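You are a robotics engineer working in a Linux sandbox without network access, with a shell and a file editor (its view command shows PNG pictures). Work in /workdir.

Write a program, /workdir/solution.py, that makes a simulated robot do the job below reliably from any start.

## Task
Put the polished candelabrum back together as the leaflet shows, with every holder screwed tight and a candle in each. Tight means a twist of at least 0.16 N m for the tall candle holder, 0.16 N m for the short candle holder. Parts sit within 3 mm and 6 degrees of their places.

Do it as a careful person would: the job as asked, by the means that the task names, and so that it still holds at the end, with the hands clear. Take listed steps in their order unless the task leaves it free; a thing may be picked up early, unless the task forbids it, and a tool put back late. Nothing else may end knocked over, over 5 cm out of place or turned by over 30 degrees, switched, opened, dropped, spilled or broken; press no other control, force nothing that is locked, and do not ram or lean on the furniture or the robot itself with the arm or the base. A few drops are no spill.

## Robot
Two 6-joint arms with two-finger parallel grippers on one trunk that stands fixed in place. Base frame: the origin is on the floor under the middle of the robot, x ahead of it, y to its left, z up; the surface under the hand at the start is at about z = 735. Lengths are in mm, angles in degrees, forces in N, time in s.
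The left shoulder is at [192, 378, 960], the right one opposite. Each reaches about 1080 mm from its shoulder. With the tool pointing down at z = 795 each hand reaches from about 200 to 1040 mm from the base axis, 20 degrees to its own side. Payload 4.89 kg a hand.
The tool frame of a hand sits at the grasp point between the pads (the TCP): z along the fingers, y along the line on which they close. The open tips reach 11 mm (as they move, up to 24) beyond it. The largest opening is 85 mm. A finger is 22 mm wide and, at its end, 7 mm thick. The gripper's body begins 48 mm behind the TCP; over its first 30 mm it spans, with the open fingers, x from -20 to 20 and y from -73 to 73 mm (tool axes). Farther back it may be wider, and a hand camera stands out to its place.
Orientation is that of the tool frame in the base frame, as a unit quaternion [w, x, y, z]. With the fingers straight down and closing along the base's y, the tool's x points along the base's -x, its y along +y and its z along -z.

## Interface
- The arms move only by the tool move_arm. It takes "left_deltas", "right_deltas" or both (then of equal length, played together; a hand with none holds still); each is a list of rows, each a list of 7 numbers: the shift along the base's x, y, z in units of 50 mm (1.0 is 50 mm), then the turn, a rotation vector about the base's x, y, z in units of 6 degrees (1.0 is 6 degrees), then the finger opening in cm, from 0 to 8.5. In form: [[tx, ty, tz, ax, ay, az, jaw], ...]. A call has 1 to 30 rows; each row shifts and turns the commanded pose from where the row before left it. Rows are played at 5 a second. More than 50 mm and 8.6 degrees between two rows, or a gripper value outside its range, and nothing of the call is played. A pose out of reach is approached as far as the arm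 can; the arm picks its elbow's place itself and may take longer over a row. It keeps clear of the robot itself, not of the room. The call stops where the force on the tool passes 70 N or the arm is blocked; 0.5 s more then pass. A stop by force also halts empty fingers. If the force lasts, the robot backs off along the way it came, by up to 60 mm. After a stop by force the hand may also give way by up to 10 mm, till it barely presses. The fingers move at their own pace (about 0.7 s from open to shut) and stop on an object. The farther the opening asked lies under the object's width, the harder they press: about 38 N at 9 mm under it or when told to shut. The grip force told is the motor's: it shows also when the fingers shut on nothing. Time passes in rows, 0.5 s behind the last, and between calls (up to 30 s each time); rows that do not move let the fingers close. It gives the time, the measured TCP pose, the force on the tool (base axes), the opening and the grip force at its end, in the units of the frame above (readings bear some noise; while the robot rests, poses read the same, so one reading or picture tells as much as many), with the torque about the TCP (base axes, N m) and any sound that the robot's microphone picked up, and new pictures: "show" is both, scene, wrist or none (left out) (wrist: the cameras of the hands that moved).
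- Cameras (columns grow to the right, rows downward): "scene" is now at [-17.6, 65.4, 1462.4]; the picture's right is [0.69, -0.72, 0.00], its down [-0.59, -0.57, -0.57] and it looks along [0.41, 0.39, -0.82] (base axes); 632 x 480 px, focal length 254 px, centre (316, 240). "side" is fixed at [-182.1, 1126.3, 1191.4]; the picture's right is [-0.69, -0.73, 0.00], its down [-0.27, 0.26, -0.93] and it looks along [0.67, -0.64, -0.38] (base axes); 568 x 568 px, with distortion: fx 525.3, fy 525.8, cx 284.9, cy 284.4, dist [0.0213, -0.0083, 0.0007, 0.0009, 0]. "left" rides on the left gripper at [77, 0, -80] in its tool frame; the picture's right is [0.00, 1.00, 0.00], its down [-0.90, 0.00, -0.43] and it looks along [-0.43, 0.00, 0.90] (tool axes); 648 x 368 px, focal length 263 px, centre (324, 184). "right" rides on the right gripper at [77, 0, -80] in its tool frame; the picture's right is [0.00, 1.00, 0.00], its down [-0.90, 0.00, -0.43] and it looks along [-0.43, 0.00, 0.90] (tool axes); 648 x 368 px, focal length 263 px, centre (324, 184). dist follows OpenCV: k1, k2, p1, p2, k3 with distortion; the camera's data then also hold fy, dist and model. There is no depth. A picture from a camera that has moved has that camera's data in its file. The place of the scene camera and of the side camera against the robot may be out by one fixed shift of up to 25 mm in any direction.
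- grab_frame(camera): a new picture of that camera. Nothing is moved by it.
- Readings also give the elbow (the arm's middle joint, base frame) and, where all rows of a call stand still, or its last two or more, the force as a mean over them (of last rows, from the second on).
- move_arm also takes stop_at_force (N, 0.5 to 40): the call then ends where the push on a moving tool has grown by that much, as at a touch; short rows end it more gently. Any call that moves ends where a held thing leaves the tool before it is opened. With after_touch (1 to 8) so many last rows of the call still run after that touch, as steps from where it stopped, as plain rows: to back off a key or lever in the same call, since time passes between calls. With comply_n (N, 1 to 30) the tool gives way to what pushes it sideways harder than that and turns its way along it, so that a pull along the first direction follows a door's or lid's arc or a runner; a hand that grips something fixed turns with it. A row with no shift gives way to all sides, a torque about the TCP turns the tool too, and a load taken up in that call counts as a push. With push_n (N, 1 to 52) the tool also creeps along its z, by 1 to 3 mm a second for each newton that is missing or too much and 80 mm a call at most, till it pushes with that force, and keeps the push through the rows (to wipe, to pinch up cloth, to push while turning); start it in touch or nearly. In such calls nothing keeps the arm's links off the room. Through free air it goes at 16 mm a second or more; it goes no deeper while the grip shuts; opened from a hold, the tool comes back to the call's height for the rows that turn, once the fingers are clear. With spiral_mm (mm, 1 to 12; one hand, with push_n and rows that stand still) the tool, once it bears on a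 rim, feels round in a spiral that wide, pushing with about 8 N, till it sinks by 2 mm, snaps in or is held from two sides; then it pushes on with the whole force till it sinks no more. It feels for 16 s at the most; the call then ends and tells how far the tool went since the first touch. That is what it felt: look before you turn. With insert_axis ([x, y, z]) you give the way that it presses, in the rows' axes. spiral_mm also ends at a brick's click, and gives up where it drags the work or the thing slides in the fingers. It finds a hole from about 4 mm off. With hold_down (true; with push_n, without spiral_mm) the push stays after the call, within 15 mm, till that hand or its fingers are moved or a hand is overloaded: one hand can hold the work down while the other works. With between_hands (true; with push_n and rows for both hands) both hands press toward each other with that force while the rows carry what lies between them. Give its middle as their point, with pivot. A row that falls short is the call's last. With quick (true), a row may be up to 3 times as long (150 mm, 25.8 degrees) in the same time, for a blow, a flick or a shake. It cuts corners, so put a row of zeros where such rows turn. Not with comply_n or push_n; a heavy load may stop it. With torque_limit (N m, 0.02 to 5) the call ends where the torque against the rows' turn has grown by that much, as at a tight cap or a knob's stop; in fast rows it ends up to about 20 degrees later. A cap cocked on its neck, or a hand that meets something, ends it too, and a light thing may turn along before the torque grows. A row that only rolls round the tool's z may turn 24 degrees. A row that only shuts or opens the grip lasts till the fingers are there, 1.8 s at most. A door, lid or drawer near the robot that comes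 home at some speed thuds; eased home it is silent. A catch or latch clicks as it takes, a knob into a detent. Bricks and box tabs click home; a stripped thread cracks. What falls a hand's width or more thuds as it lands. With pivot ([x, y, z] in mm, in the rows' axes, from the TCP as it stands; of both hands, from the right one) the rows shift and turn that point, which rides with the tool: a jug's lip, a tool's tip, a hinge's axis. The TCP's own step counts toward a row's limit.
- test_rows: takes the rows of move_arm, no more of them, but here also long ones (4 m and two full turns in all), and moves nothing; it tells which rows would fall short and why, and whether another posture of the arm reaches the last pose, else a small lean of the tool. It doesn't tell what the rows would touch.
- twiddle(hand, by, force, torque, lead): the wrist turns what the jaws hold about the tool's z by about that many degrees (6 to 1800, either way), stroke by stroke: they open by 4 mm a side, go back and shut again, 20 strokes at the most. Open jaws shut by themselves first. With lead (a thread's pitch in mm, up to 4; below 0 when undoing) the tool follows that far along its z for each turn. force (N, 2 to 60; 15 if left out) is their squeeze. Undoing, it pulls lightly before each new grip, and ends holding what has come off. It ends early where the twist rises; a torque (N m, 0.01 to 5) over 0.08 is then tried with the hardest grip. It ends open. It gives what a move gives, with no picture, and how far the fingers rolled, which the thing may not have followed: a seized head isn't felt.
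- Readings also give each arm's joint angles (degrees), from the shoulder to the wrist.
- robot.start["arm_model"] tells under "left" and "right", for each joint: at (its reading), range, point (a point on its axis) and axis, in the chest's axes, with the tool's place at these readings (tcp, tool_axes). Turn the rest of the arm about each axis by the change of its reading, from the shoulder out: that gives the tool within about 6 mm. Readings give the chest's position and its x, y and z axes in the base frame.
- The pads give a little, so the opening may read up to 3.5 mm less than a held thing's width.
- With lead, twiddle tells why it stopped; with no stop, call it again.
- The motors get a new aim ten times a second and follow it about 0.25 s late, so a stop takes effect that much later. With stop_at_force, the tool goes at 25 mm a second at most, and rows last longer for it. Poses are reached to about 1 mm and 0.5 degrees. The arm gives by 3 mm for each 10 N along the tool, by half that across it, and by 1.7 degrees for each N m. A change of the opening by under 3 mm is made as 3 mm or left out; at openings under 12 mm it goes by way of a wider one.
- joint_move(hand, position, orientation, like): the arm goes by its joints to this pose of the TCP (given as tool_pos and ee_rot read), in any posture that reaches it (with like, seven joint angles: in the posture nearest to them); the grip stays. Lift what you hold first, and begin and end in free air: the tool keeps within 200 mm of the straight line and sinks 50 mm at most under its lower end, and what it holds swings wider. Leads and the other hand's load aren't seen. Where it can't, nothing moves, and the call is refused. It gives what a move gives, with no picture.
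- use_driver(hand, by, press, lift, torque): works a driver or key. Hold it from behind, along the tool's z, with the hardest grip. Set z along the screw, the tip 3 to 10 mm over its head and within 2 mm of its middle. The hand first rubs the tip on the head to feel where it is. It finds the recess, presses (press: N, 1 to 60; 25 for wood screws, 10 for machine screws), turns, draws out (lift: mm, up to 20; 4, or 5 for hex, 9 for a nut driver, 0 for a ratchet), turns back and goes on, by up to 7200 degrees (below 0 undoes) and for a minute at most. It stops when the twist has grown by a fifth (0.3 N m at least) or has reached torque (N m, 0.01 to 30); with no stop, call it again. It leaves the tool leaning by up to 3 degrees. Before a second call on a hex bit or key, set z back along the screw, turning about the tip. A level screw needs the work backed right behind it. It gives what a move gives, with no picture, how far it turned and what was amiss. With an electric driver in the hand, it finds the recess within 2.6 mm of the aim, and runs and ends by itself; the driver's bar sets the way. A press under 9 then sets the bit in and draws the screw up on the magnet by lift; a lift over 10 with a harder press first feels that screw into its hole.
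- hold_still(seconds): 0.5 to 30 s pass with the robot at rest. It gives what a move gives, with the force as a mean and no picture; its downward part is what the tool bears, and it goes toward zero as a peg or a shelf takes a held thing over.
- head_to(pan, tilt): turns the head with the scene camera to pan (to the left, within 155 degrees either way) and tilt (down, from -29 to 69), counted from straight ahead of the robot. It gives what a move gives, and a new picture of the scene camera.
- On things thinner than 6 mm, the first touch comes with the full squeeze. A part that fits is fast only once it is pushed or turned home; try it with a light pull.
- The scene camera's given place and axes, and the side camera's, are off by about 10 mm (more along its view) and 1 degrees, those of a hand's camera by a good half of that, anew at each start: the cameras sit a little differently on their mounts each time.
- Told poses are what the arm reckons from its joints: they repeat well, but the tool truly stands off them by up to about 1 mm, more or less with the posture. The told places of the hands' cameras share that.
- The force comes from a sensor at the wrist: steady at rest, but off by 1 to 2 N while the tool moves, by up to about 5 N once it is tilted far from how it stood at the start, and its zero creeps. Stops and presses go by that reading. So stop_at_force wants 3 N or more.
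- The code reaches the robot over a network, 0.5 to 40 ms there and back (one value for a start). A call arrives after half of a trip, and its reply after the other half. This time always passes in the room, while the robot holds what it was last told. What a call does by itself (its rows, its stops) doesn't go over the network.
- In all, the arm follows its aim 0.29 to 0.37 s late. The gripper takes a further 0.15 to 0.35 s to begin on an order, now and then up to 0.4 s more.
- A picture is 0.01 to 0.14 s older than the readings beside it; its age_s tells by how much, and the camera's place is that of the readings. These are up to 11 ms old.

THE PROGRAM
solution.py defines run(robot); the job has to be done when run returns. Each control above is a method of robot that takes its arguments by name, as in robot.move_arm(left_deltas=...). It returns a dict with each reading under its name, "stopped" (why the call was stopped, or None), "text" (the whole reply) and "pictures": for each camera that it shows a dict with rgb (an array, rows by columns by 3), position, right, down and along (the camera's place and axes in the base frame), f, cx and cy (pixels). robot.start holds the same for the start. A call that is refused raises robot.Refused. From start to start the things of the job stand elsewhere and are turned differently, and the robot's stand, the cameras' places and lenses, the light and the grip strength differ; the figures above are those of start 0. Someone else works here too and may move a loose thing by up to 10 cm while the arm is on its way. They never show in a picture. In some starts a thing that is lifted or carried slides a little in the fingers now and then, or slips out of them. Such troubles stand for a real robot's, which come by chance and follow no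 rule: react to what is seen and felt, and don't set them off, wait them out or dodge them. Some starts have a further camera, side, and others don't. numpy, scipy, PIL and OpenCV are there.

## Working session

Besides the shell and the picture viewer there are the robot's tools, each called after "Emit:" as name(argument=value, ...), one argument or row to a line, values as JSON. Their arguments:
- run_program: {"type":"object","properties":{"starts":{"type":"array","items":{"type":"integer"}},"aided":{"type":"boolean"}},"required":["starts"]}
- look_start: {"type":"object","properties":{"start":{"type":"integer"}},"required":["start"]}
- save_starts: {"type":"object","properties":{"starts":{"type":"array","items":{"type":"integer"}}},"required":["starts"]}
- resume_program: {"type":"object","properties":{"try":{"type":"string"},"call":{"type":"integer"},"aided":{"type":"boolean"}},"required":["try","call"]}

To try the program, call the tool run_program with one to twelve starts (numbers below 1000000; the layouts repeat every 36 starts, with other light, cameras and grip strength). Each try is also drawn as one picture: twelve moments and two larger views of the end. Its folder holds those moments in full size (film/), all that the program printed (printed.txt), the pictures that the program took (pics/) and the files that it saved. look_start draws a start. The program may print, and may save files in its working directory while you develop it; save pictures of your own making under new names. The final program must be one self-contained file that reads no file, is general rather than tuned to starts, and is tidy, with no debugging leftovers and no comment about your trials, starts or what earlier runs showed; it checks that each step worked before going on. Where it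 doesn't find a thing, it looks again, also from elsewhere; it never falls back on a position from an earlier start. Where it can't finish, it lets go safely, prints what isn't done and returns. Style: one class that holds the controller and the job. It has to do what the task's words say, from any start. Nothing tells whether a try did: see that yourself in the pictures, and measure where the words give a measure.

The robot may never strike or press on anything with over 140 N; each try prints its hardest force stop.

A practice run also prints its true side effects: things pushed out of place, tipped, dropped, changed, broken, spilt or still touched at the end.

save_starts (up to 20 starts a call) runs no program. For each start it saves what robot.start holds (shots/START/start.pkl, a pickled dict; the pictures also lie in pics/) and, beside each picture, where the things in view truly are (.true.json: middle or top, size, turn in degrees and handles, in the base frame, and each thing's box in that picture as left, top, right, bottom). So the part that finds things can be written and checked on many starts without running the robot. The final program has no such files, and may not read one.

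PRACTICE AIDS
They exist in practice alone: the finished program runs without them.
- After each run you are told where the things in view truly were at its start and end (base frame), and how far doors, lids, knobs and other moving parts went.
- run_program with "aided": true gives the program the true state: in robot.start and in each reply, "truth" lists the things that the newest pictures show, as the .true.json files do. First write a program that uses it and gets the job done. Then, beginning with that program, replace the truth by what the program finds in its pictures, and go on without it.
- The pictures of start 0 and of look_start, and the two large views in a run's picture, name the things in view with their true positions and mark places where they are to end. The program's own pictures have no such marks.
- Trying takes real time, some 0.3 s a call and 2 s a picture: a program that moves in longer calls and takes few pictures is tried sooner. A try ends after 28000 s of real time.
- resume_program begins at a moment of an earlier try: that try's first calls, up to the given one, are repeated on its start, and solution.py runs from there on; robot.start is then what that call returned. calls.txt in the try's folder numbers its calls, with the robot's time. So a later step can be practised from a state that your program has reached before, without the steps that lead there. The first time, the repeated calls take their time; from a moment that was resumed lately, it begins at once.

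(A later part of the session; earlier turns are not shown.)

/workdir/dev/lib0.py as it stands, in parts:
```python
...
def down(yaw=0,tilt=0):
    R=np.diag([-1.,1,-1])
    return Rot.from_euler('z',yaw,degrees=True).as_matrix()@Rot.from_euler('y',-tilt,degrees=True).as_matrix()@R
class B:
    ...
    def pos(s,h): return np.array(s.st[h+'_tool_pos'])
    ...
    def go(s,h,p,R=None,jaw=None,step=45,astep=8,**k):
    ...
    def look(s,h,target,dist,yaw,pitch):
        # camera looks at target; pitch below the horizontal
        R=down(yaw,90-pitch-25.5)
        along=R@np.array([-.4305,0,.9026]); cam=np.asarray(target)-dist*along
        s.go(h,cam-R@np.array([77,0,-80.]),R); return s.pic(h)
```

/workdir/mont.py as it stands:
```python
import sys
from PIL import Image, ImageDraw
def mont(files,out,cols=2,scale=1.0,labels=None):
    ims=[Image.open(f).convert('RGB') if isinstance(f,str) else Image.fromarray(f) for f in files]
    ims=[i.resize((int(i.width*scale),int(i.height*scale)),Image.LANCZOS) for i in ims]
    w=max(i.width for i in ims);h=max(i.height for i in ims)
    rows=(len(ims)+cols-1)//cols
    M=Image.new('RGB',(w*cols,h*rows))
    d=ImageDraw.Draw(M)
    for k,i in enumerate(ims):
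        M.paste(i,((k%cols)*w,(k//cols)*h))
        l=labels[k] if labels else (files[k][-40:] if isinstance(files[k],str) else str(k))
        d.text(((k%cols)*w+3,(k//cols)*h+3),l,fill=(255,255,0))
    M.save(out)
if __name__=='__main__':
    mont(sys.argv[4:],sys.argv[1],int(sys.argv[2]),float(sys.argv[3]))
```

View /workdir/v/a.png

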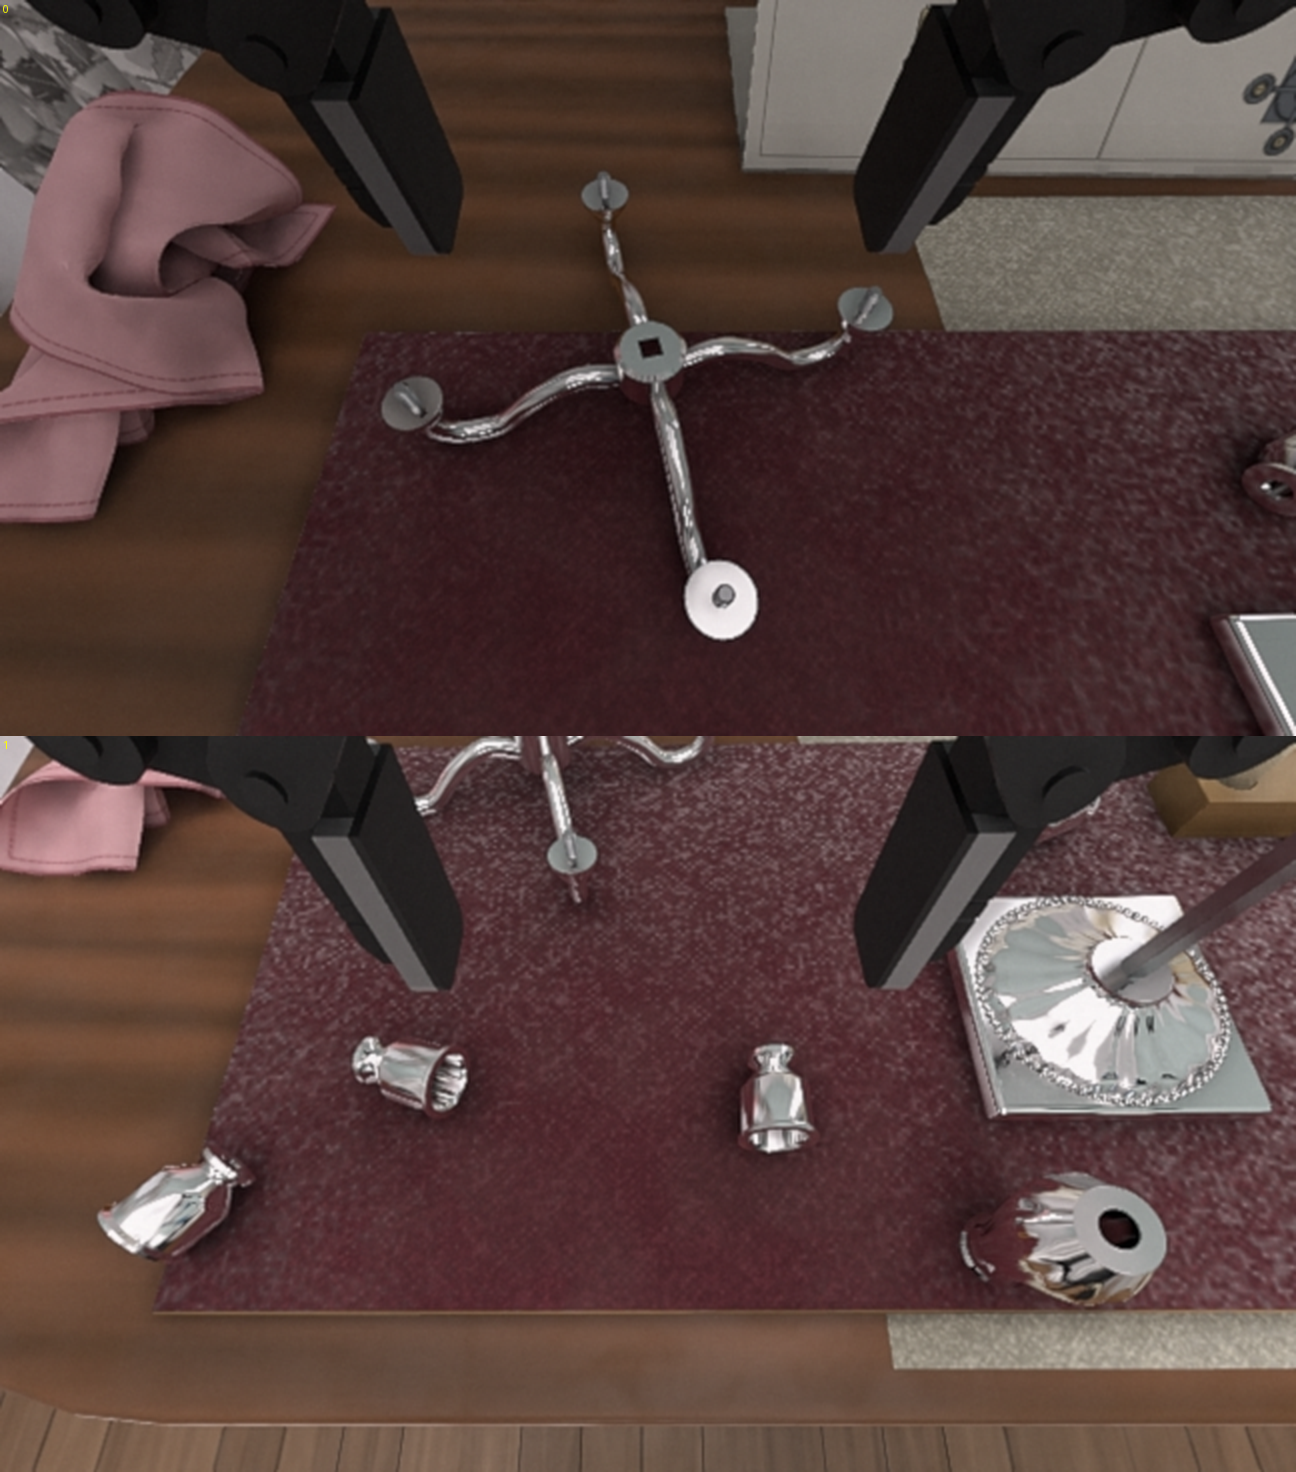

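Emit:
save_starts(
  starts=[100,101,102,103,104,105,106,107,5003,5004,5005,5006,5007,77701,77702,77703,77704,77705,77706,77707],
)

```text
shots/100: start.pkl, pics/000_scene.true.json, pics/000_right.true.json, pics/000_left.true.json, pics/000_side.true.json
shots/101: start.pkl, pics/000_scene.true.json, pics/000_right.true.json, pics/000_left.true.json, pics/000_side.true.json
shots/102: start.pkl, pics/000_scene.true.json, pics/000_right.true.json, pics/000_left.true.json, pics/000_side.true.json
shots/103: start.pkl, pics/000_scene.true.json, pics/000_right.true.json, pics/000_left.true.json, pics/000_side.true.json
shots/104: start.pkl, pics/000_scene.true.json, pics/000_right.true.json, pics/000_left.true.json, pics/000_side.true.json
shots/105: start.pkl, pics/000_scene.true.json, pics/000_right.true.json, pics/000_left.true.json, pics/000_side.true.json
shots/106: start.pkl, pics/000_scene.true.json, pics/000_right.true.json, pics/000_left.true.json, pics/000_side.true.json
shots/107: start.pkl, pics/000_scene.true.json, pics/000_right.true.json, pics/000_left.true.json, pics/000_side.true.json
shots/5003: start.pkl, pics/000_scene.true.json, pics/000_right.true.json, pics/000_left.true.json, pics/000_side.true.json
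shots/5004: start.pkl, pics/000_scene.true.json, pics/000_right.true.json, pics/000_left.true.json, pics/000_side.true.json
shots/5005: start.pkl, pics/000_scene.true.json, pics/000_right.true.json, pics/000_left.true.json, pics/000_side.true.json
shots/5006: start.pkl, pics/000_scene.true.json, pics/000_right.true.json, pics/000_left.true.json, pics/000_side.true.json
shots/5007: start.pkl, pics/000_scene.true.json, pics/000_right.true.json, pics/000_left.true.json, pics/000_side.true.json
shots/77701: start.pkl, pics/000_scene.true.json, pics/000_right.true.json, pics/000_left.true.json, pics/000_side.true.json
shots/77702: start.pkl, pics/000_scene.true.json, pics/000_right.true.json, pics/000_left.true.json, pics/000_side.true.json
shots/77703: start.pkl, pics/000_scene.true.json, pics/000_right.true.json, pics/000_left.true.json, pics/000_side.true.json
shots/77704: start.pkl, pics/000_scene.true.json, pics/000_right.true.json, pics/000_left.true.json, pics/000_side.true.json
shots/77705: start.pkl, pics/000_scene.true.json, pics/000_right.true.json, pics/000_left.true.json, pics/000_side.true.json
shots/77706: start.pkl, pics/000_scene.true.json, pics/000_right.true.json, pics/000_left.true.json, pics/000_side.true.json
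shots/77707: start.pkl, pics/000_scene.true.json, pics/000_right.true.json, pics/000_left.true.json, pics/000_side.true.json
```

```bash
cd /workdir; python3 -c "
import pickle,glob,numpy as np
from scipy.spatial.transform import Rotation as Rot
for d in sorted(glob.glob('shots/*'),key=lambda d:int(d[6:])):
    s=pickle.load(open(d+'/start.pkl','rb'))
    o=d[6:]+' '
    for k,v in s['pictures'].items():
        o+=f\"{k[:2]}{v['rgb'].shape[1::-1]} f{v['f']} {v.get('model','')} m{v['rgb'].mean():.0f} \"
        if k=='left':
            w,x,y,z=s['left_ee_rot'];R=Rot.from_quat([x,y,z,w]).as_matrix()
            o+=str((R.T@(v['position']-s['left_tool_pos'])).round())+str((R.T@v['along']).round(2))
    if int(d[6:])%3==0 or int(d[6:])>40: print(o)
"; pip list 2>/dev/null | head -40; which gcc g++ cc
```

```text
0 sc(632, 480) f254.0  m114 ri(648, 368) f262.7  m90 le(648, 368) f262.7  m88 [ 77.  -0. -80.][-0.43 -0.    0.9 ]si(568, 568) f525.3 radial m87 
3 sc(632, 480) f236.1  m93 ri(648, 368) f262.7  m97 le(648, 368) f262.7  m85 [ 77.   0. -80.][-0.43  0.    0.9 ]si(568, 568) f711.1 radial m94 
6 sc(632, 480) f296.2  m109 ri(648, 368) f262.7  m93 le(648, 368) f262.7  m92 [ 77.  -0. -80.][-0.43  0.    0.9 ]si(568, 568) f695.2 radial m98 
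9 sc(632, 480) f252.5  m103 ri(648, 368) f262.7  m91 le(648, 368) f262.7  m83 [ 77.  -0. -80.][-0.43 -0.    0.9 ]si(568, 568) f446.9 radial m97 
12 sc(632, 480) f301.0  m104 ri(648, 368) f262.7  m93 le(648, 368) f262.7  m130 [ 76.   0. -80.][-0.43  0.    0.9 ]si(568, 568) f452.9 radial m87 
15 sc(632, 480) f303.8  m105 ri(648, 368) f262.7  m101 le(648, 368) f262.7  m74 [ 77.  -0. -80.][-0.43  0.    0.9 ]si(568, 568) f722.6 radial m94 
18 sc(632, 480) f256.6  m99 ri(648, 368) f262.7  m89 le(648, 368) f262.7  m92 [ 77.   0. -80.][-0.43  0.    0.9 ]si(568, 568) f489.9 radial m93 
21 sc(632, 480) f306.4  m93 ri(648, 368) f262.7  m94 le(648, 368) f262.7  m104 [ 77.   0. -80.][-0.43 -0.    0.9 ]si(568, 568) f475.8 radial m103 
24 sc(632, 480) f319.2  m95 ri(648, 368) f262.7  m83 le(648, 368) f262.7  m107 [ 77.   0. -80.][-0.43  0.    0.9 ]si(568, 568) f673.5 radial m95 
27 sc(632, 480) f265.8  m97 ri(648, 368) f262.7  m81 le(648, 368) f262.7  m82 [ 77.  -0. -80.][-0.43 -0.    0.9 ]si(568, 568) f751.4 radial m90 
30 sc(632, 480) f273.3  m102 ri(648, 368) f262.7  m83 le(648, 368) f262.7  m86 [ 77.   0. -80.][-0.43 -0.    0.9 ]si(568, 568) f483.5 radial m94 
33 sc(632, 480) f313.7  m101 ri(648, 368) f262.7  m82 le(648, 368) f262.7  m90 [ 77.   0. -80.][-0.43 -0.    0.9 ]si(568, 568) f462.4 radial m86 
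100 sc(632, 480) f264.9  m106 ri(648, 368) f262.7  m94 le(648, 368) f262.7  m104 [ 77.   0. -80.][-0.43 -0.    0.9 ]si(568, 568) f504.8 radial m103 
101 sc(632, 480) f236.2  m97 ri(648, 368) f262.7  m89 le(648, 368) f262.7  m96 [ 77.  -0. -80.][-0.43  0.    0.9 ]si(568, 568) f469.1 radial m97 
102 sc(632, 480) f287.1  m108 ri(648, 368) f262.7  m91 le(648, 368) f262.7  m119 [ 77.  -0. -80.][-0.43  0.    0.9 ]si(568, 568) f498.3 radial m127 
103 sc(632, 480) f312.7  m106 ri(648, 368) f262.7  m104 le(648, 368) f262.7  m83 [ 77.   0. -80.][-0.43  0.    0.9 ]si(568, 568) f584.1 radial m101 
104 sc(632, 480) f303.9  m103 ri(648, 368) f262.7  m81 le(648, 368) f262.7  m81 [ 77.   0. -80.][-0.43  0.    0.9 ]si(568, 568) f751.4 radial m98 
105 sc(632, 480) f240.2  m92 ri(648, 368) f262.7  m87 le(648, 368) f262.7  m97 [ 77.  -0. -80.][-0.43  0.    0.9 ]si(568, 568) f715.2 radial m87 
106 sc(632, 480) f304.9  m96 ri(648, 368) f262.7  m87 le(648, 368) f262.7  m104 [ 77.  -0. -80.][-0.43  0.    0.9 ]si(568, 568) f751.4 radial m106 
107 sc(632, 480) f269.4  m93 ri(648, 368) f262.7  m92 le(648, 368) f262.7  m97 [ 77.  -0. -80.][-0.43  0.    0.9 ]si(568, 568) f470.9 radial m95 
5003 sc(632, 480) f325.6  m83 ri(648, 368) f262.7  m89 le(648, 368) f262.7  m102 [ 77.   0. -80.][-0.43 -0.    0.9 ]si(568, 568) f479.2 radial m81 
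5004 sc(632, 480) f279.5  m102 ri(648, 368) f262.7  m94 le(648, 368) f262.7  m86 [ 77.   0. -80.][-0.43  0.    0.9 ]si(568, 568) f521.5 radial m94 
5005 sc(632, 480) f316.2  m100 ri(648, 368) f262.7  m114 le(648, 368) f262.7  m93 [ 77.  -0. -80.][-0.43 -0.    0.9 ]si(568, 568) f428.1 radial m96 
5006 sc(632, 480) f291.8  m93 ri(648, 368) f262.7  m82 le(648, 368) f262.7  m98 [ 77.  -0. -80.][-0.43  0.    0.9 ]si(568, 568) f491.8 radial m80 
5007 sc(632, 480) f251.5  m95 ri(648, 368) f262.7  m91 le(648, 368) f262.7  m84 [ 77.  -0. -80.][-0.43 -0.    0.9 ]si(568, 568) f691.2 radial m91 
77701 sc(632, 480) f304.4  m102 ri(648, 368) f262.7  m95 le(648, 368) f262.7  m93 [ 77.  -0. -80.][-0.43  0.    0.9 ]si(568, 568) f637.7 radial m111 
77702 sc(632, 480) f320.4  m91 ri(648, 368) f262.7  m94 le(648, 368) f262.7  m93 [ 77.  -0. -80.][-0.43  0.    0.9 ]si(568, 568) f534.8 radial m94 
77703 sc(632, 480) f264.0  m105 ri(648, 368) f262.7  m93 le(648, 368) f262.7  m97 [ 77.   0. -80.][-0.43 -0.    0.9 ]si(568, 568) f470.3 radial m100 
77704 sc(632, 480) f238.9  m101 ri(648, 368) f262.7  m84 le(648, 368) f262.7  m94 [ 77.  -0. -80.][-0.43  0.    0.9 ]si(568, 568) f469.4 radial m90 
77705 sc(632, 480) f291.0  m105 ri(648, 368) f262.7  m106 le(648, 368) f262.7  m88 [ 77.   0. -80.][-0.43 -0.    0.9 ]si(568, 568) f533.7 radial m105 
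77706 sc(632, 480) f241.4  m95 ri(648, 368) f262.7  m88 le(648, 368) f262.7  m76 [ 77.   0. -80.][-0.43 -0.    0.9 ]si(568, 568) f489.1 radial m88 
77707 sc(632, 480) f268.6  m92 ri(648, 368) f262.7  m83 le(648, 368) f262.7  m93 [ 77.   0. -80.][-0.43 -0.    0.9 ]si(568, 568) f486.3 radial m73 which: no gcc in (/usr/local/sbin:/usr/local/bin:/usr/sbin:/usr/bin:/sbin:/bin)
which: no g++ in (/usr/local/sbin:/usr/local/bin:/usr/sbin:/usr/bin:/sbin:/bin)
which: no cc in (/usr/local/sbin:/usr/local/bin:/usr/sbin:/usr/bin:/sbin:/bin)
```

```bash
cd /workdir; cat > dev/e2.py <<'E'
def run(robot):
    b=B(robot)
    b.go('left',[500,500,1100])
    h='right'
    b.go(h,[620,-250,1050])
    for yaw in (0,45,90,135):
        b.look(h,[640,-240,750],280,yaw,68)
    for yaw in (60,-45,-90):
        b.look(h,[640,-240,750],280,yaw,68)
    b.look(h,[628,-280,755],200,0,90)
    b.look(h,[585,-323,755],150,0,64)
    b.go(h,b.pos(h)+[0,0,60])
    b.look(h,[585,-323,755],190,0,25)
    b.go(h,b.pos(h)+[0,0,100])
    b.look(h,[800,-273,800],200,0,35)
    b.go(h,b.pos(h)+[0,0,100])
    b.look(h,[920,-220,745],220,0,80)
    b.go(h,[600,-300,1050],down())
    b.look(h,[700,-45,820],230,0,25)
    b.look(h,[700,-45,860],150,0,25)
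    b.go(h,b.pos(h)+[0,0,100])
    b.look(h,[700,-45,860],170,0,64)
    b.look(h,[700,-45,860],170,60,64)
    b.go(h,[500,-450,1100],down())
    h='left'
    b.go(h,[600,250,1050],down())
    b.look(h,[824,207,770],220,14,25)
    b.go(h,b.pos(h)+[0,0,100])
    b.look(h,[824,207,770],200,14,90)
    b.look(h,[824,207,770],160,-31,64)
    b.look(h,[824,207,770],200,-76,45)
    b.look(h,[824,207,770],200,59,64)
    b.go(h,b.pos(h)+[0,0,50])
    b.look(h,[564,11,772],170,-30,64)
    b.look(h,[564,11,772],170,-30,25)
    b.go(h,b.pos(h)+[0,0,100])
E
cat dev/lib0.py dev/e2.py > solution.py
```

```text
(no output)
```

Emit:
run_program(
  starts=[5],
)

```text
start 5: the program ran to its end; ended at 73 s after 58 calls; force stops 0; side effects: none; picture: runs/006_start5/film.png
truly, at the start (base frame, mm): fluted column middle [564.0, 11.0, 772.0], turned 80.0 degrees; round collar middle [920.0, -220.0, 745.0], turned 63.0 degrees; candelabrum branch middle [824.0, 207.0, 766.0], turned 104.0 degrees; drip pan middle [585.0, -238.0, 758.0], turned -90.0 degrees; drip pan middle [585.0, -323.0, 758.0], turned -90.0 degrees; drip pan middle [670.0, -238.0, 758.0], turned -90.0 degrees; drip pan middle [670.0, -323.0, 758.0], turned -90.0 degrees; ivory candle middle [800.0, -153.0, 793.0], turned -90.0 degrees; ivory candle middle [800.0, -213.0, 793.0], turned -90.0 degrees; ivory candle middle [800.0, -273.0, 793.0], turned -90.0 degrees; ivory candle middle [800.0, -333.0, 793.0], turned -90.0 degrees; ivory candle middle [800.0, -393.0, 793.0], turned -90.0 degrees; tall candle holder middle [586.0, -153.0, 757.0], turned -123.0 degrees; short candle holder middle [624.0, 99.0, 758.0], turned 81.0 degrees; short candle holder middle [637.0, 254.0,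 758.0], turned 151.0 degrees; short candle holder middle [583.0, 332.0, 758.0], turned -121.0 degrees
truly, at the end (base frame, mm): fluted column middle [564.0, 11.0, 772.0], turned 80.0 degrees; round collar middle [920.0, -220.0, 745.0], turned 63.0 degrees; candelabrum branch middle [824.0, 207.0, 766.0], turned 104.0 degrees; drip pan middle [585.0, -238.0, 758.0], turned -90.0 degrees; drip pan middle [585.0, -323.0, 758.0], turned -90.0 degrees; drip pan middle [670.0, -238.0, 758.0], turned -90.0 degrees; drip pan middle [670.0, -323.0, 758.0], turned -90.0 degrees; ivory candle middle [800.0, -153.0, 793.0], turned -90.0 degrees; ivory candle middle [800.0, -213.0, 793.0], turned -90.0 degrees; ivory candle middle [800.0, -273.0, 793.0], turned -90.0 degrees; ivory candle middle [800.0, -333.0, 793.0], turned -90.0 degrees; ivory candle middle [800.0, -393.0, 793.0], turned -90.0 degrees; tall candle holder middle [586.0, -153.0, 757.0], turned -123.0 degrees; short candle holder middle [624.0, 99.0, 758.0], turned 81.0 degrees; short candle holder middle [637.0, 254.0, 758.0], turned 151.0 degrees; short candle holder middle [583.0, 332.0, 758.0], turned -121.0 degrees
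t 15.0
right at [ 617.  -217.4  924.9] err [ 0.3 -0.7 -0.2] 0.5 F [-0.1, -0.5, 0.4] w 85.2 t 18.5
right at [ 640.  -206.9  925.2] err [0.  0.2 0.1] 0.36 F [-0.1, -0.3, 0.0] w 85.2 t 20.3
right at [ 662.9 -280.3  849.5] err [-0.2 -0.3 -0.1] 0.42 F [0.1, 0.5, -0.5] w 85.2 t 23.4
right at [ 597.5 -323.   810.5] err [0.6 0.  0. ] 0.23 F [0.1, -0.1, -0.1] w 85.2 t 24.9
right at [ 596.7 -322.8  870.2] err [-0.8  0.2 -0.3] 0.11 F [0.4, 0.0, -1.2] w 85.2 t 26.0
right at [ 523.  -322.6  823.3] err [-0.1  0.4  0.8] 0.43 F [-0.3, -0.7, 0.3] w 85.2 t 27.6
right at [ 522.8 -322.9  922.5] err [-0.2 -0.3 -0.8] 0.16 F [-0.2, -0.7, 0.1] w 85.2 t 28.9
right at [ 742.9 -273.2  883.2] err [ 0.3 -0.2  0.2] 0.28 F [-0.7, -0.6, -0.5] w 85.2 t 30.9
right at [ 742.  -273.5  983.4] err [-0.9 -0.3  0.2] 0.18 F [0.3, -0.6, -0.8] w 85.2 t 32.1
right at [ 907.5 -227.4  880.1] err [-27.1  -7.4  16.1] 6.67 F [0.0, -0.1, -0.1] w 85.2 t 34.3
right at [ 599.7 -300.7 1049.1] err [-0.3 -0.7 -0.9] 0.16 F [0.4, 0.3, -0.7] w 85.2 t 36.8
right at [602.1 -44.6 905.1] err [0.2 0.4 0.6] 0.52 F [-0.4, -0.9, -0.5] w 85.2 t 38.9
right at [675.2 -45.3 910.4] err [ 0.8 -0.3 -0.2] 0.27 F [-0.9, -0.7, -0.4] w 85.2 t 39.9
right at [ 675.4  -45.  1010.6] err [0.2 0.3 0.2] 0.16 F [-0.5, -1.0, 0.0] w 85.2 t 41.2
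right at [702.9 -44.3 934.1] err [-0.3  0.7  0.6] 0.33 F [-0.1, -0.3, -0.1] w 85.2 t 42.9
right at [701.5 -43.  932.4] err [-0.1 -0.7 -1.1] 0.14 F [0.5, -0.1, 0.1] w 85.2 t 45.1
right at [ 499.5 -449.3 1099.5] err [-0.5  0.7 -0.5] 0.43 F [0.2, -0.1, -0.1] w 85.2 t 48.0
left at [ 599.9  250.6 1050. ] err [-0.1  0.6  0. ] 0.11 F [0.2, 0.0, -0.2] w 85.2 t 50.9
left at [737.6 185.2 851.1] err [ 0.  -0.2  0.9] 0.19 F [1.1, 0.4, 0.5] w 85.2 t 52.8
left at [737.6 184.7 950.5] err [ 0.  -0.5 -0.6] 0.18 F [1.2, 1.1, -0.5] w 85.2 t 54.9
left at [852.7 213.9 867.9] err [-5.3 -1.6  3.3] 3.11 F [0.8, 0.8, -1.2] w 85.2 t 57.5
left at [830.2 202.9 834.6] err [-0.3 -0.2  0.1] 0.33 F [0.4, 0.0, -0.5] w 85.2 t 59.6
left at [814.5 248.  861.9] err [0.7 0.1 0.2] 0.36 F [2.4, 0.8, -0.1] w 85.2 t 61.7
left at [819.3 198.6 870.4] err [ 0.4  0.2 -0. ] 0.35 F [0.5, 0.0, -0.5] w 85.2 t 65.8
left at [819.3 198.5 920.6] err [ 0.  -0.1  0.2] 0.16 F [0.6, 0.3, -0.6] w 85.2 t 66.8
left at [567.1   9.2 844.7] err [ 0.4 -0.2 -0.8] 0.52 F [0.6, 0.6, -0.3] w 85.2 t 69.9
left at [526.6  32.7 831.4] err [ 0.5 -0.2  0.3] 0.56 F [3.5, 1.5, 0.4] w 85.2 t 71.5
left at [526.6  32.8 931.6] err [0.  0.1 0.2] 0.11 F [3.7, 1.4, 0.1] w 85.2 t 72.8
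```

```bash
cd /workdir; ls runs; ls runs/*/pics | tail -60 | tr '\n' ' '
```

```text
002_start1
004_start5
006_start5
012_left.json 012_left.png 013_scene.json 013_scene.png  runs/006_start5/pics: 000_left.json 000_left.png 000_right.json 000_right.png 000_scene.json 000_scene.png 000_side.json 000_side.png 005_right.json 005_right.png 007_right.json 007_right.png 009_right.json 009_right.png 012_right.json 012_right.png 014_right.json 014_right.png 017_right.json 017_right.png 019_right.json 019_right.png 021_right.json 021_right.png 024_right.json 024_right.png 027_right.json 027_right.png 031_right.json 031_right.png 034_right.json 034_right.png 038_right.json 038_right.png 040_right.json 040_right.png 044_right.json 044_right.png 046_right.json 046_right.png 051_left.json 051_left.png 055_left.json 055_left.png 057_left.json 057_left.png 060_left.json 060_left.png 062_left.json 062_left.png 066_left.json 066_left.png 068_left.json 068_left.png 
```

```bash
cd /workdir; cat > dv.py <<'E'
import json,glob,numpy as np,cv2
from PIL import Image
from scipy.spatial.transform import Rotation as Rot
from mont import mont
def load(f):
    j=json.load(open(f[:-4]+'.json')); j['rgb']=np.array(Image.open(f).convert('RGB'))
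    for k in('position','right','down','along'): j[k]=np.array(j[k])
    j['name']=f.split('/')[-1][:-4]
    return j
def pics(run,pat='*'):
    return [load(f) for f in sorted(glob.glob(f'{run}/pics/{pat}.png'))]
E
python3 -c "
from dv import *
P=[p for p in pics('runs/006_start5') if not p['name'].startswith('000')]
mont([p['rgb'][::-1,::-1] for p in P],'v/a.png',4,0.72,[p['name'] for p in P])
"
```

```text
(no output)
```

View /workdir/v/a.png

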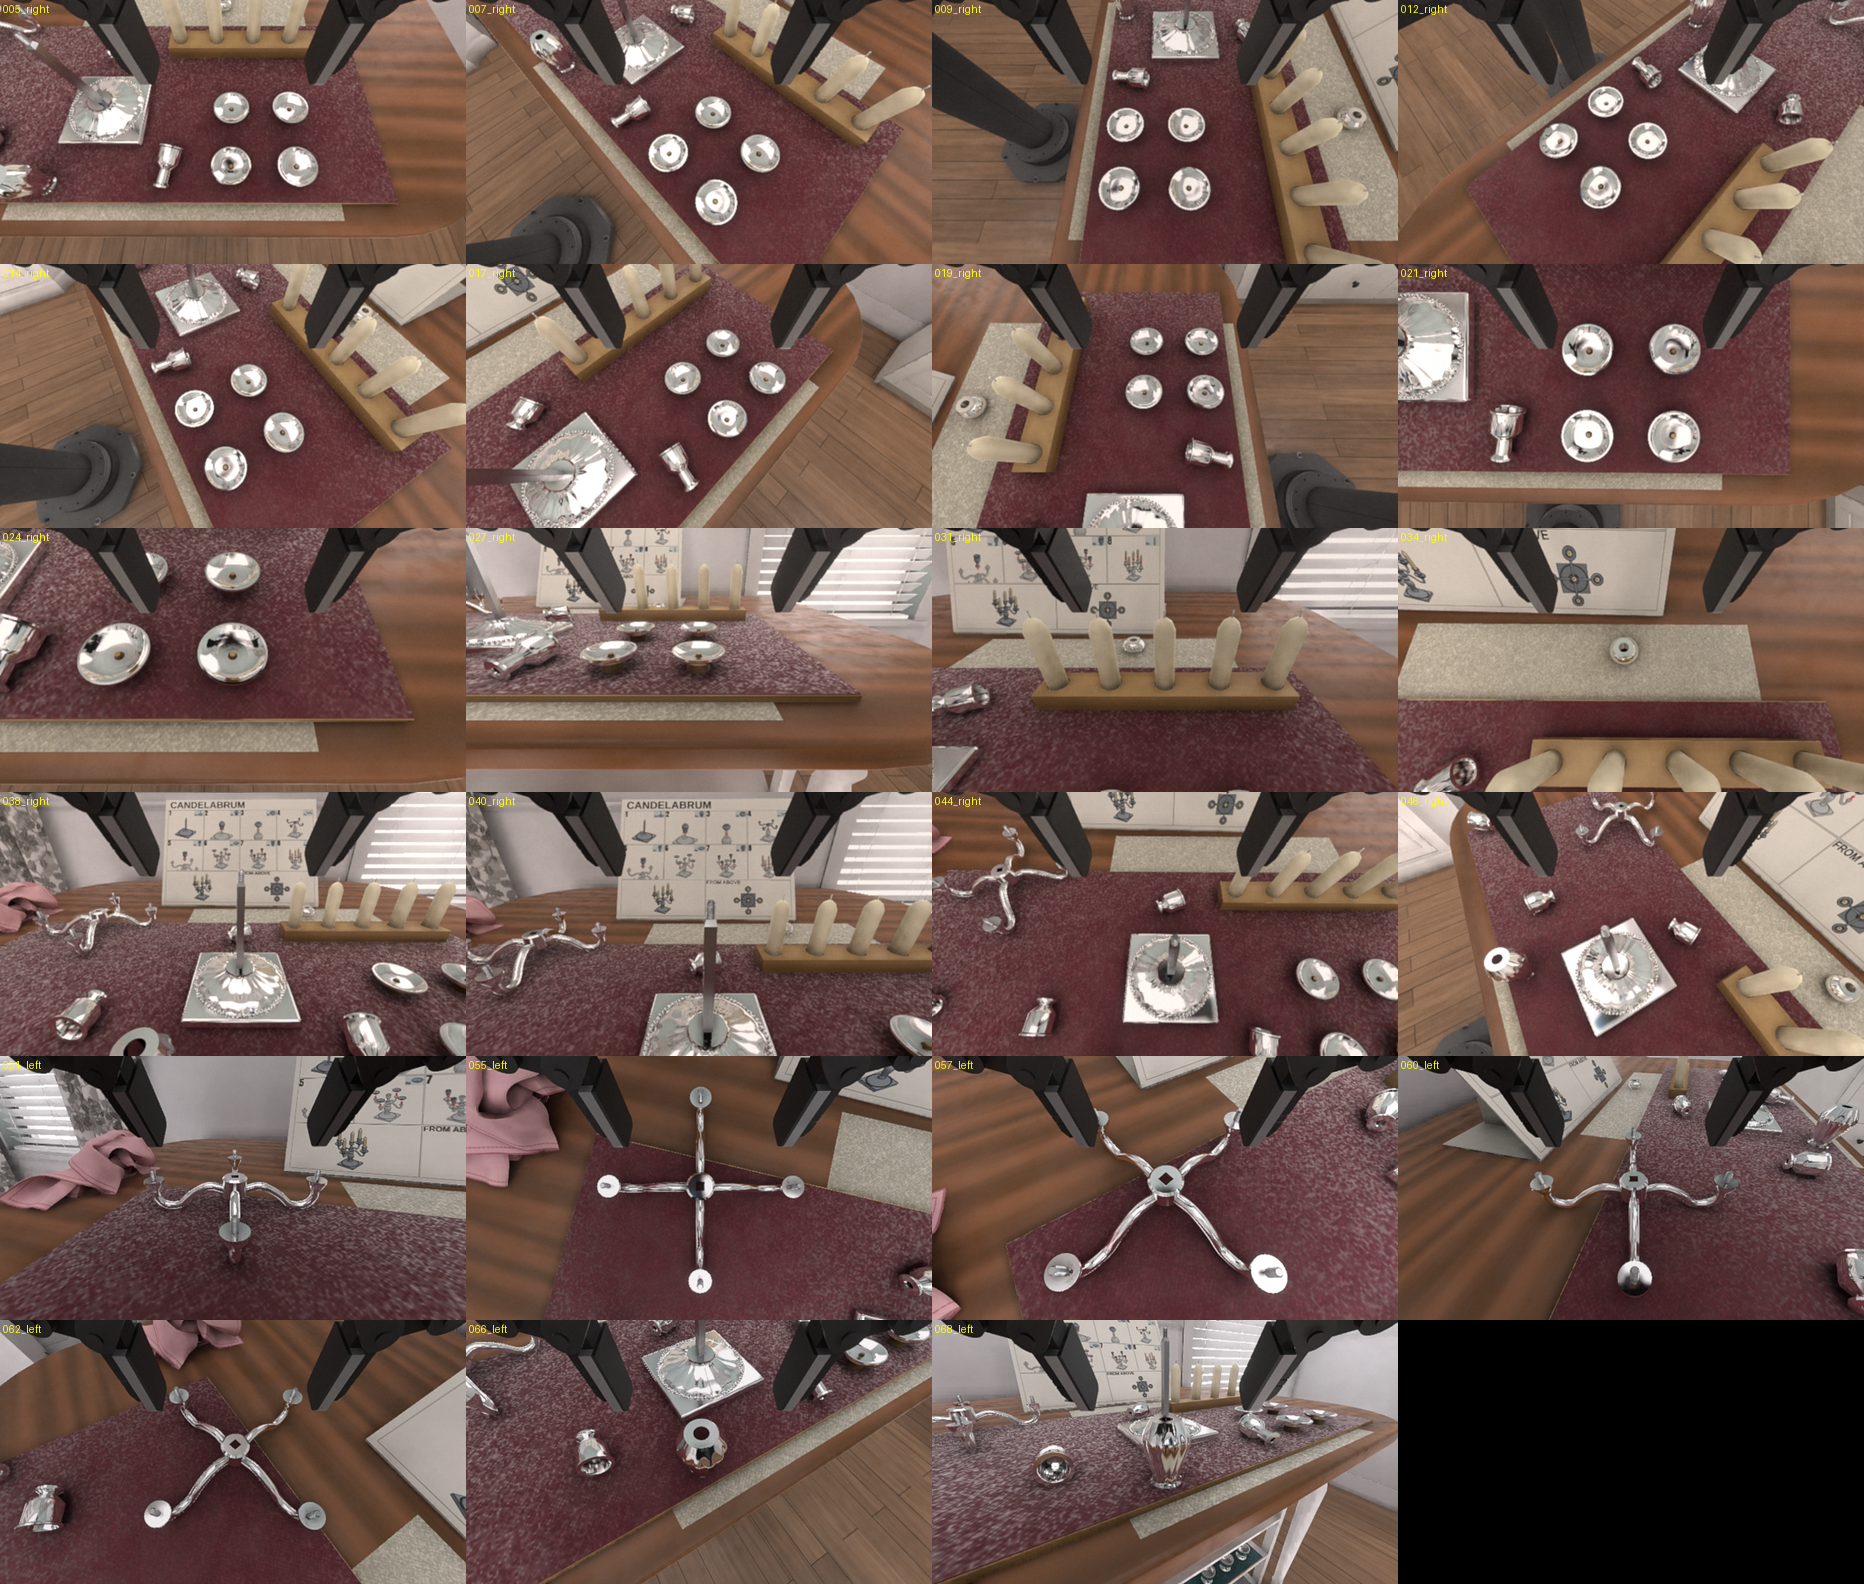

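```bash
cd /workdir; cat > cal1.py <<'E'
from dv import *
from scipy.optimize import least_squares
import itertools,time
def camR(p): 
    R=np.stack([p['right'],p['down'],p['along']],1); u,_,v=np.linalg.svd(R); return u@v
def cam(p,x):
    R=camR(p); return p['position']+R@x[:3], R@Rot.from_rotvec(np.radians(x[3:6])).as_matrix()
def proj(p,x,X):
    c,R=cam(p,x); q=(X-c)@R; return q[...,:2]/q[...,2:]*p['f']+[p['cx']-.5,p['cy']-.5]
def back(p,x,uv,z):
    c,R=cam(p,x); d=np.c_[(uv-[p['cx']-.5,p['cy']-.5])/p['f'],np.ones(len(uv))]@R.T
    return c+d*((z-c[2])/d[:,2])[:,None]
def ortho(p,x,c,half,res=1.,z=743):
    g=np.arange(-half,half,res); X,Y=np.meshgrid(g+c[0],g+c[1]); P=np.stack([X,Y,0*X+z],-1)
    uv=proj(p,x,P).astype(np.float32)
    return cv2.remap(p['rgb'],uv[...,0],uv[...,1],cv2.INTER_CUBIC)
if __name__=='__main__':
    P={p['name'][:3]:p for p in pics('runs/006_start5')}
    x=np.zeros(6)
    O=[ortho(P[n],x,[660,-240],200) for n in ['005','007','009','012','019','021']]
    mont(O,'v/a.png',3,1.4)
    def hp(o):
        g=o.astype(np.float32).mean(2); return cv2.GaussianBlur(g,(0,0),.7)-cv2.GaussianBlur(g,(0,0),3)
    H=[hp(o) for o in O]
    for j in range(1,6):
        out=[]
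        for (u,v) in [(200,50),(250,60),(150,60),(280,200),(260,260),(160,200),(240,150),(120,60),(280,120)]:
            r=cv2.matchTemplate(H[j][v-35:v+35,u-35:u+35],H[0][v-15:v+15,u-15:u+15],cv2.TM_CCOEFF_NORMED)
            _,m,_,l=cv2.minMaxLoc(r); out.append((round(m,2),l[0]-20,l[1]-20))
        print(out)
E
python3 cal1.py
```

```text
[(0.82, -1, 3), (0.87, -1, 3), (0.82, -1, 3), (0.89, -1, 3), (0.89, -1, 3), (0.54, -3, 11), (0.79, -5, 9), (0.72, -1, 3), (0.9, -1, 3)]
[(0.66, -4, 4), (0.71, -4, 4), (0.73, -4, 4), (0.81, -3, 4), (0.68, -3, 5), (0.64, -13, 13), (0.85, -14, 13), (0.64, -4, 4), (0.75, -4, 4)]
[(0.7, -7, 3), (0.63, -7, 3), (0.54, -7, 3), (0.83, -6, 3), (0.62, -6, 3), (0.27, -13, 6), (0.88, -20, 7), (0.33, -6, 3), (0.75, -6, 3)]
[(0.72, -4, -3), (0.74, -4, -3), (0.6, -4, -3), (0.79, -4, -3), (0.82, -4, -3), (0.55, -14, -13), (0.81, -11, -13), (0.25, -4, -4), (0.77, -4, -3)]
[(0.9, 1, 1), (0.27, 1, 10), (0.84, 1, 1), (0.89, 1, 2), (0.2, -6, -11), (0.54, -8, 8), (0.86, 1, 2), (0.75, 0, 1), (0.85, 1, 1)]
```

View /workdir/v/a.png

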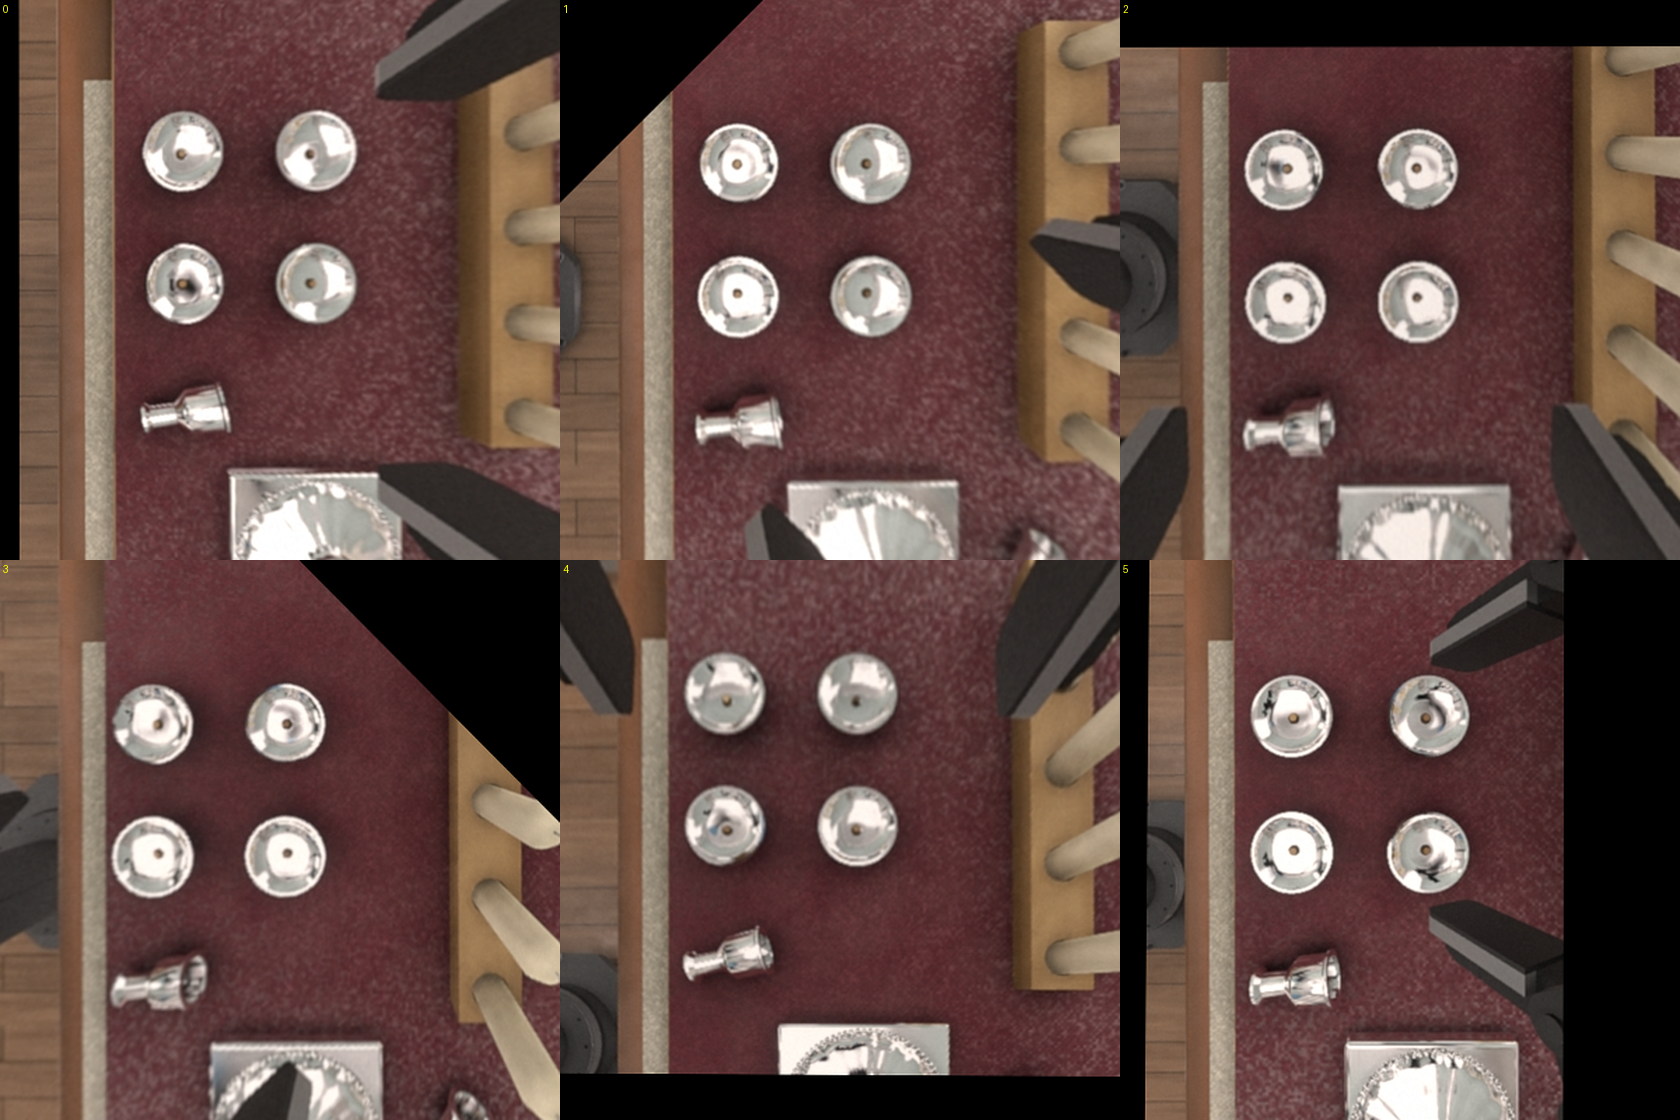

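```bash
cd /workdir; cat > cal2.py <<'E'
from cal1 import *
def matmask(rgb):
    f=cv2.GaussianBlur(rgb.astype(np.float32),(0,0),1.5)+1
    r,g,b=f[...,0],f[...,1],f[...,2]
    return (r>1.18*g)&(b>0.93*g)&(g<130)
def matches(Ps,x,c,half=200,z=743,S=16):
    O=[ortho(p,x,c,half,1,z) for p in Ps]
    M=[cv2.erode(matmask(o).astype(np.uint8),np.ones((33,33),np.uint8)) for o in O]
    H=[]
    for o in O:
        g=o.astype(np.float32).mean(2); H.append(cv2.GaussianBlur(g,(0,0),.7)-cv2.GaussianBlur(g,(0,0),3))
    out=[]
    for i,j in itertools.combinations(range(len(Ps)),2):
        A=[];Bq=[]
        for v in range(35,2*half-35,20):
            for u in range(35,2*half-35,20):
                if not(M[i][v,u] and M[j][v,u]):continue
                r=cv2.matchTemplate(H[j][v-14-S:v+15+S,u-14-S:u+15+S],H[i][v-14:v+15,u-14:u+15],cv2.TM_CCOEFF_NORMED)
                _,m,_,(a,b)=cv2.minMaxLoc(r)
                if m<.55 or min(a,b)==0 or max(a,b)==2*S: continue
                da=.5*(r[b,a-1]-r[b,a+1])/(r[b,a-1]+r[b,a+1]-2*m); db=.5*(r[b-1,a]-r[b+1,a])/(r[b-1,a]+r[b+1,a]-2*m)
                A.append([c[0]-half+u,c[1]-half+v,z]);Bq.append([c[0]-half+u+a+da-S,c[1]-half+v+b+db-S,z])
        if len(A)>3: out.append((i,j,proj(Ps[i],x,np.array(A)),proj(Ps[j],x,np.array(Bq))))
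    return out
def solve(Ps,ms,x0,fixz=None,show=False):
    def res(y):
        z=743+y[6]
        return np.concatenate([(back(Ps[i],y,a,z)-back(Ps[j],y,b,z))[:,:2].ravel() for i,j,a,b in ms]+[y[:3]/6*.3,y[3:6]/.7*.3,[y[6]*(fixz or .01)]])
    s=least_squares(res,np.r_[x0[:6],0],loss='soft_l1',f_scale=.3)
    if show:
        for i,j,a,b in ms:
            d=(back(Ps[i],s.x,a,743+s.x[6])-back(Ps[j],s.x,b,743+s.x[6]))[:,:2]; print(Ps[i]['name'],Ps[j]['name'],len(a),np.median(d,0).round(2),d.std(0).round(2))
    return s.x,np.median(abs(s.fun))
if __name__=='__main__':
    np.set_printoptions(precision=2,suppress=True)
    P={p['name'][:3]:p for p in pics('runs/006_start5')}
    for names,c in [(['005','007','009','012','014','017','019','021','024','044','046'],[660,-240]),(['005','009','019'],[660,-240]),(['005','009','019','021'],[660,-240]),(['007','017','021'],[660,-240]),(['055','057','060','062','066'],[740,150])]:
        Ps=[P[n] for n in names]; x=np.zeros(7); t=time.time()
        for it in range(2):
            ms=matches(Ps,x,c,S=16 if it==0 else 4); x,r=solve(Ps,ms,x,show=it==1 and len(names)==4)
        print(names,x,r,sum(len(m[2]) for m in ms),time.time()-t); print('  fixz',solve(Ps,ms,x,100))
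E
python3 cal2.py
```

```text
['005', '007', '009', '012', '014', '017', '019', '021', '024', '044', '046'] [-0.71 -4.14  7.8  -0.03  0.19 -0.23 -1.38] 0.18867473509720867 1627 1.3308680057525635
  fixz (array([-0.84, -3.82,  6.47, -0.07,  0.21, -0.26, -0.  ]), np.float64(0.20969023405757525))
['005', '009', '019'] [ 0. -0. -0.  0.  0. -0.  0.] 3.308722450212111e-24 0 0.14698433876037598
  fixz (array([ 0., -0., -0.,  0.,  0., -0.,  0.]), np.float64(3.308722450212111e-24))
005_right 009_right 46 [ 0.15 -0.04] [0.23 0.25]
005_right 019_right 52 [-0.03 -0.14] [0.11 0.15]
005_right 021_right 35 [0.07 0.09] [0.16 0.23]
009_right 019_right 9 [-0.14 -0.46] [0.14 0.36]
009_right 021_right 31 [-0.17  0.14] [0.12 0.12]
019_right 021_right 22 [0.06 0.31] [0.12 0.2 ]
['005', '009', '019', '021'] [-0.88 -3.74  8.48 -0.03  0.26 -0.42 -0.14] 0.1427813331744403 195 0.23971223831176758
  fixz (array([-0.95, -3.72,  8.38, -0.04,  0.27, -0.47, -0.  ]), np.float64(0.14462329168685528))
['007', '017', '021'] [-1.   -3.6   7.58 -0.01  0.24 -0.42 -0.44] 0.12701720353766177 115 0.14565587043762207
  fixz (array([-1.21, -3.5 ,  7.29, -0.02,  0.29, -0.57, -0.  ]), np.float64(0.12991620950253946))
['055', '057', '060', '062', '066'] [ 2.93 -2.62  1.74 -0.79 -0.04  0.39  2.17] 0.20070861038971088 137 0.28194570541381836
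  fixz (array([ 2.07, -3.39,  2.65, -0.76,  0.  ,  0.33,  0.  ]), np.float64(0.2879459301479699))
```

```bash
cd /workdir; cat > meas.py <<'E'
from cal1 import *
from PIL import ImageDraw
def plane(p,x,o,a,b,ra,rb,res,grid=10,lab=None):
    """picture resampled onto the plane o+u*a+v*b, v up"""
    u=np.arange(ra[0],ra[1],res);v=np.arange(rb[1],rb[0],-res);U,V=np.meshgrid(u,v)
    X=np.array(o,float)+U[...,None]*np.array(a,float)+V[...,None]*np.array(b,float)
    uv=proj(p,x,X).astype(np.float32)
    im=Image.fromarray(cv2.remap(p['rgb'],uv[...,0],uv[...,1],cv2.INTER_CUBIC)); d=ImageDraw.Draw(im,'RGBA')
    for k in range(int(np.ceil(ra[0]/grid))*grid,int(ra[1]),grid):
        d.line([((k-ra[0])/res,0),((k-ra[0])/res,im.height)],fill=(0,255,0,70)); d.text(((k-ra[0])/res+1,im.height-11),str(k),fill=(0,255,255))
    for k in range(int(np.ceil(rb[0]/grid))*grid,int(rb[1]),grid):
        d.line([(0,(rb[1]-k)/res),(im.width,(rb[1]-k)/res)],fill=(0,255,0,70)); d.text((0,(rb[1]-k)/res),str(k),fill=(0,255,255))
    return np.array(im)
def dirv(a): return [np.cos(np.radians(a)),np.sin(np.radians(a)),0]
Z=[0,0,1]
if __name__=='__main__':
    P={p['name'][:3]:p for p in pics('runs/006_start5')}
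    xr=np.array([-0.84,-3.82,6.8,-0.07,0.21,-0.3]); xl=np.array([2.3,-3.2,2.4,-0.77,0,0.35])
    I=[plane(P['040'],xr,[700,-45,0],dirv(-90),Z,(-40,40),(820,900),.16),
       plane(P['038'],xr,[700,-45,0],dirv(-90),Z,(-40,40),(730,810),.16),
       plane(P['044'],xr,[700,-45,749],dirv(-90),dirv(0),(-70,70),(-70,70),.28),
       plane(P['068'],xl,[564,11,0],dirv(-120),Z,(-40,40),(735,815),.16),
       plane(P['051'],xl,[824,207,0],dirv(-76),Z,(-25,55),(730,810),.16),
       plane(P['051'],xl,[824,207,0],dirv(-76),Z,(35,115),(730,810),.16),
       plane(P['027'],xr,[585,-323,0],dirv(-90),Z,(-40,40),(720,800),.16),
       plane(P['031'],xr,[800,-273,0],dirv(-90),Z,(-40,80),(735,855),.24),
       plane(P['055'],xl,[824,207,772],dirv(-76),dirv(14),(-20,20),(-20,20),.08,5),
       ]
    mont(I,'v/a.png',3)
E
python3 meas.py
```

```text
(no output)
```

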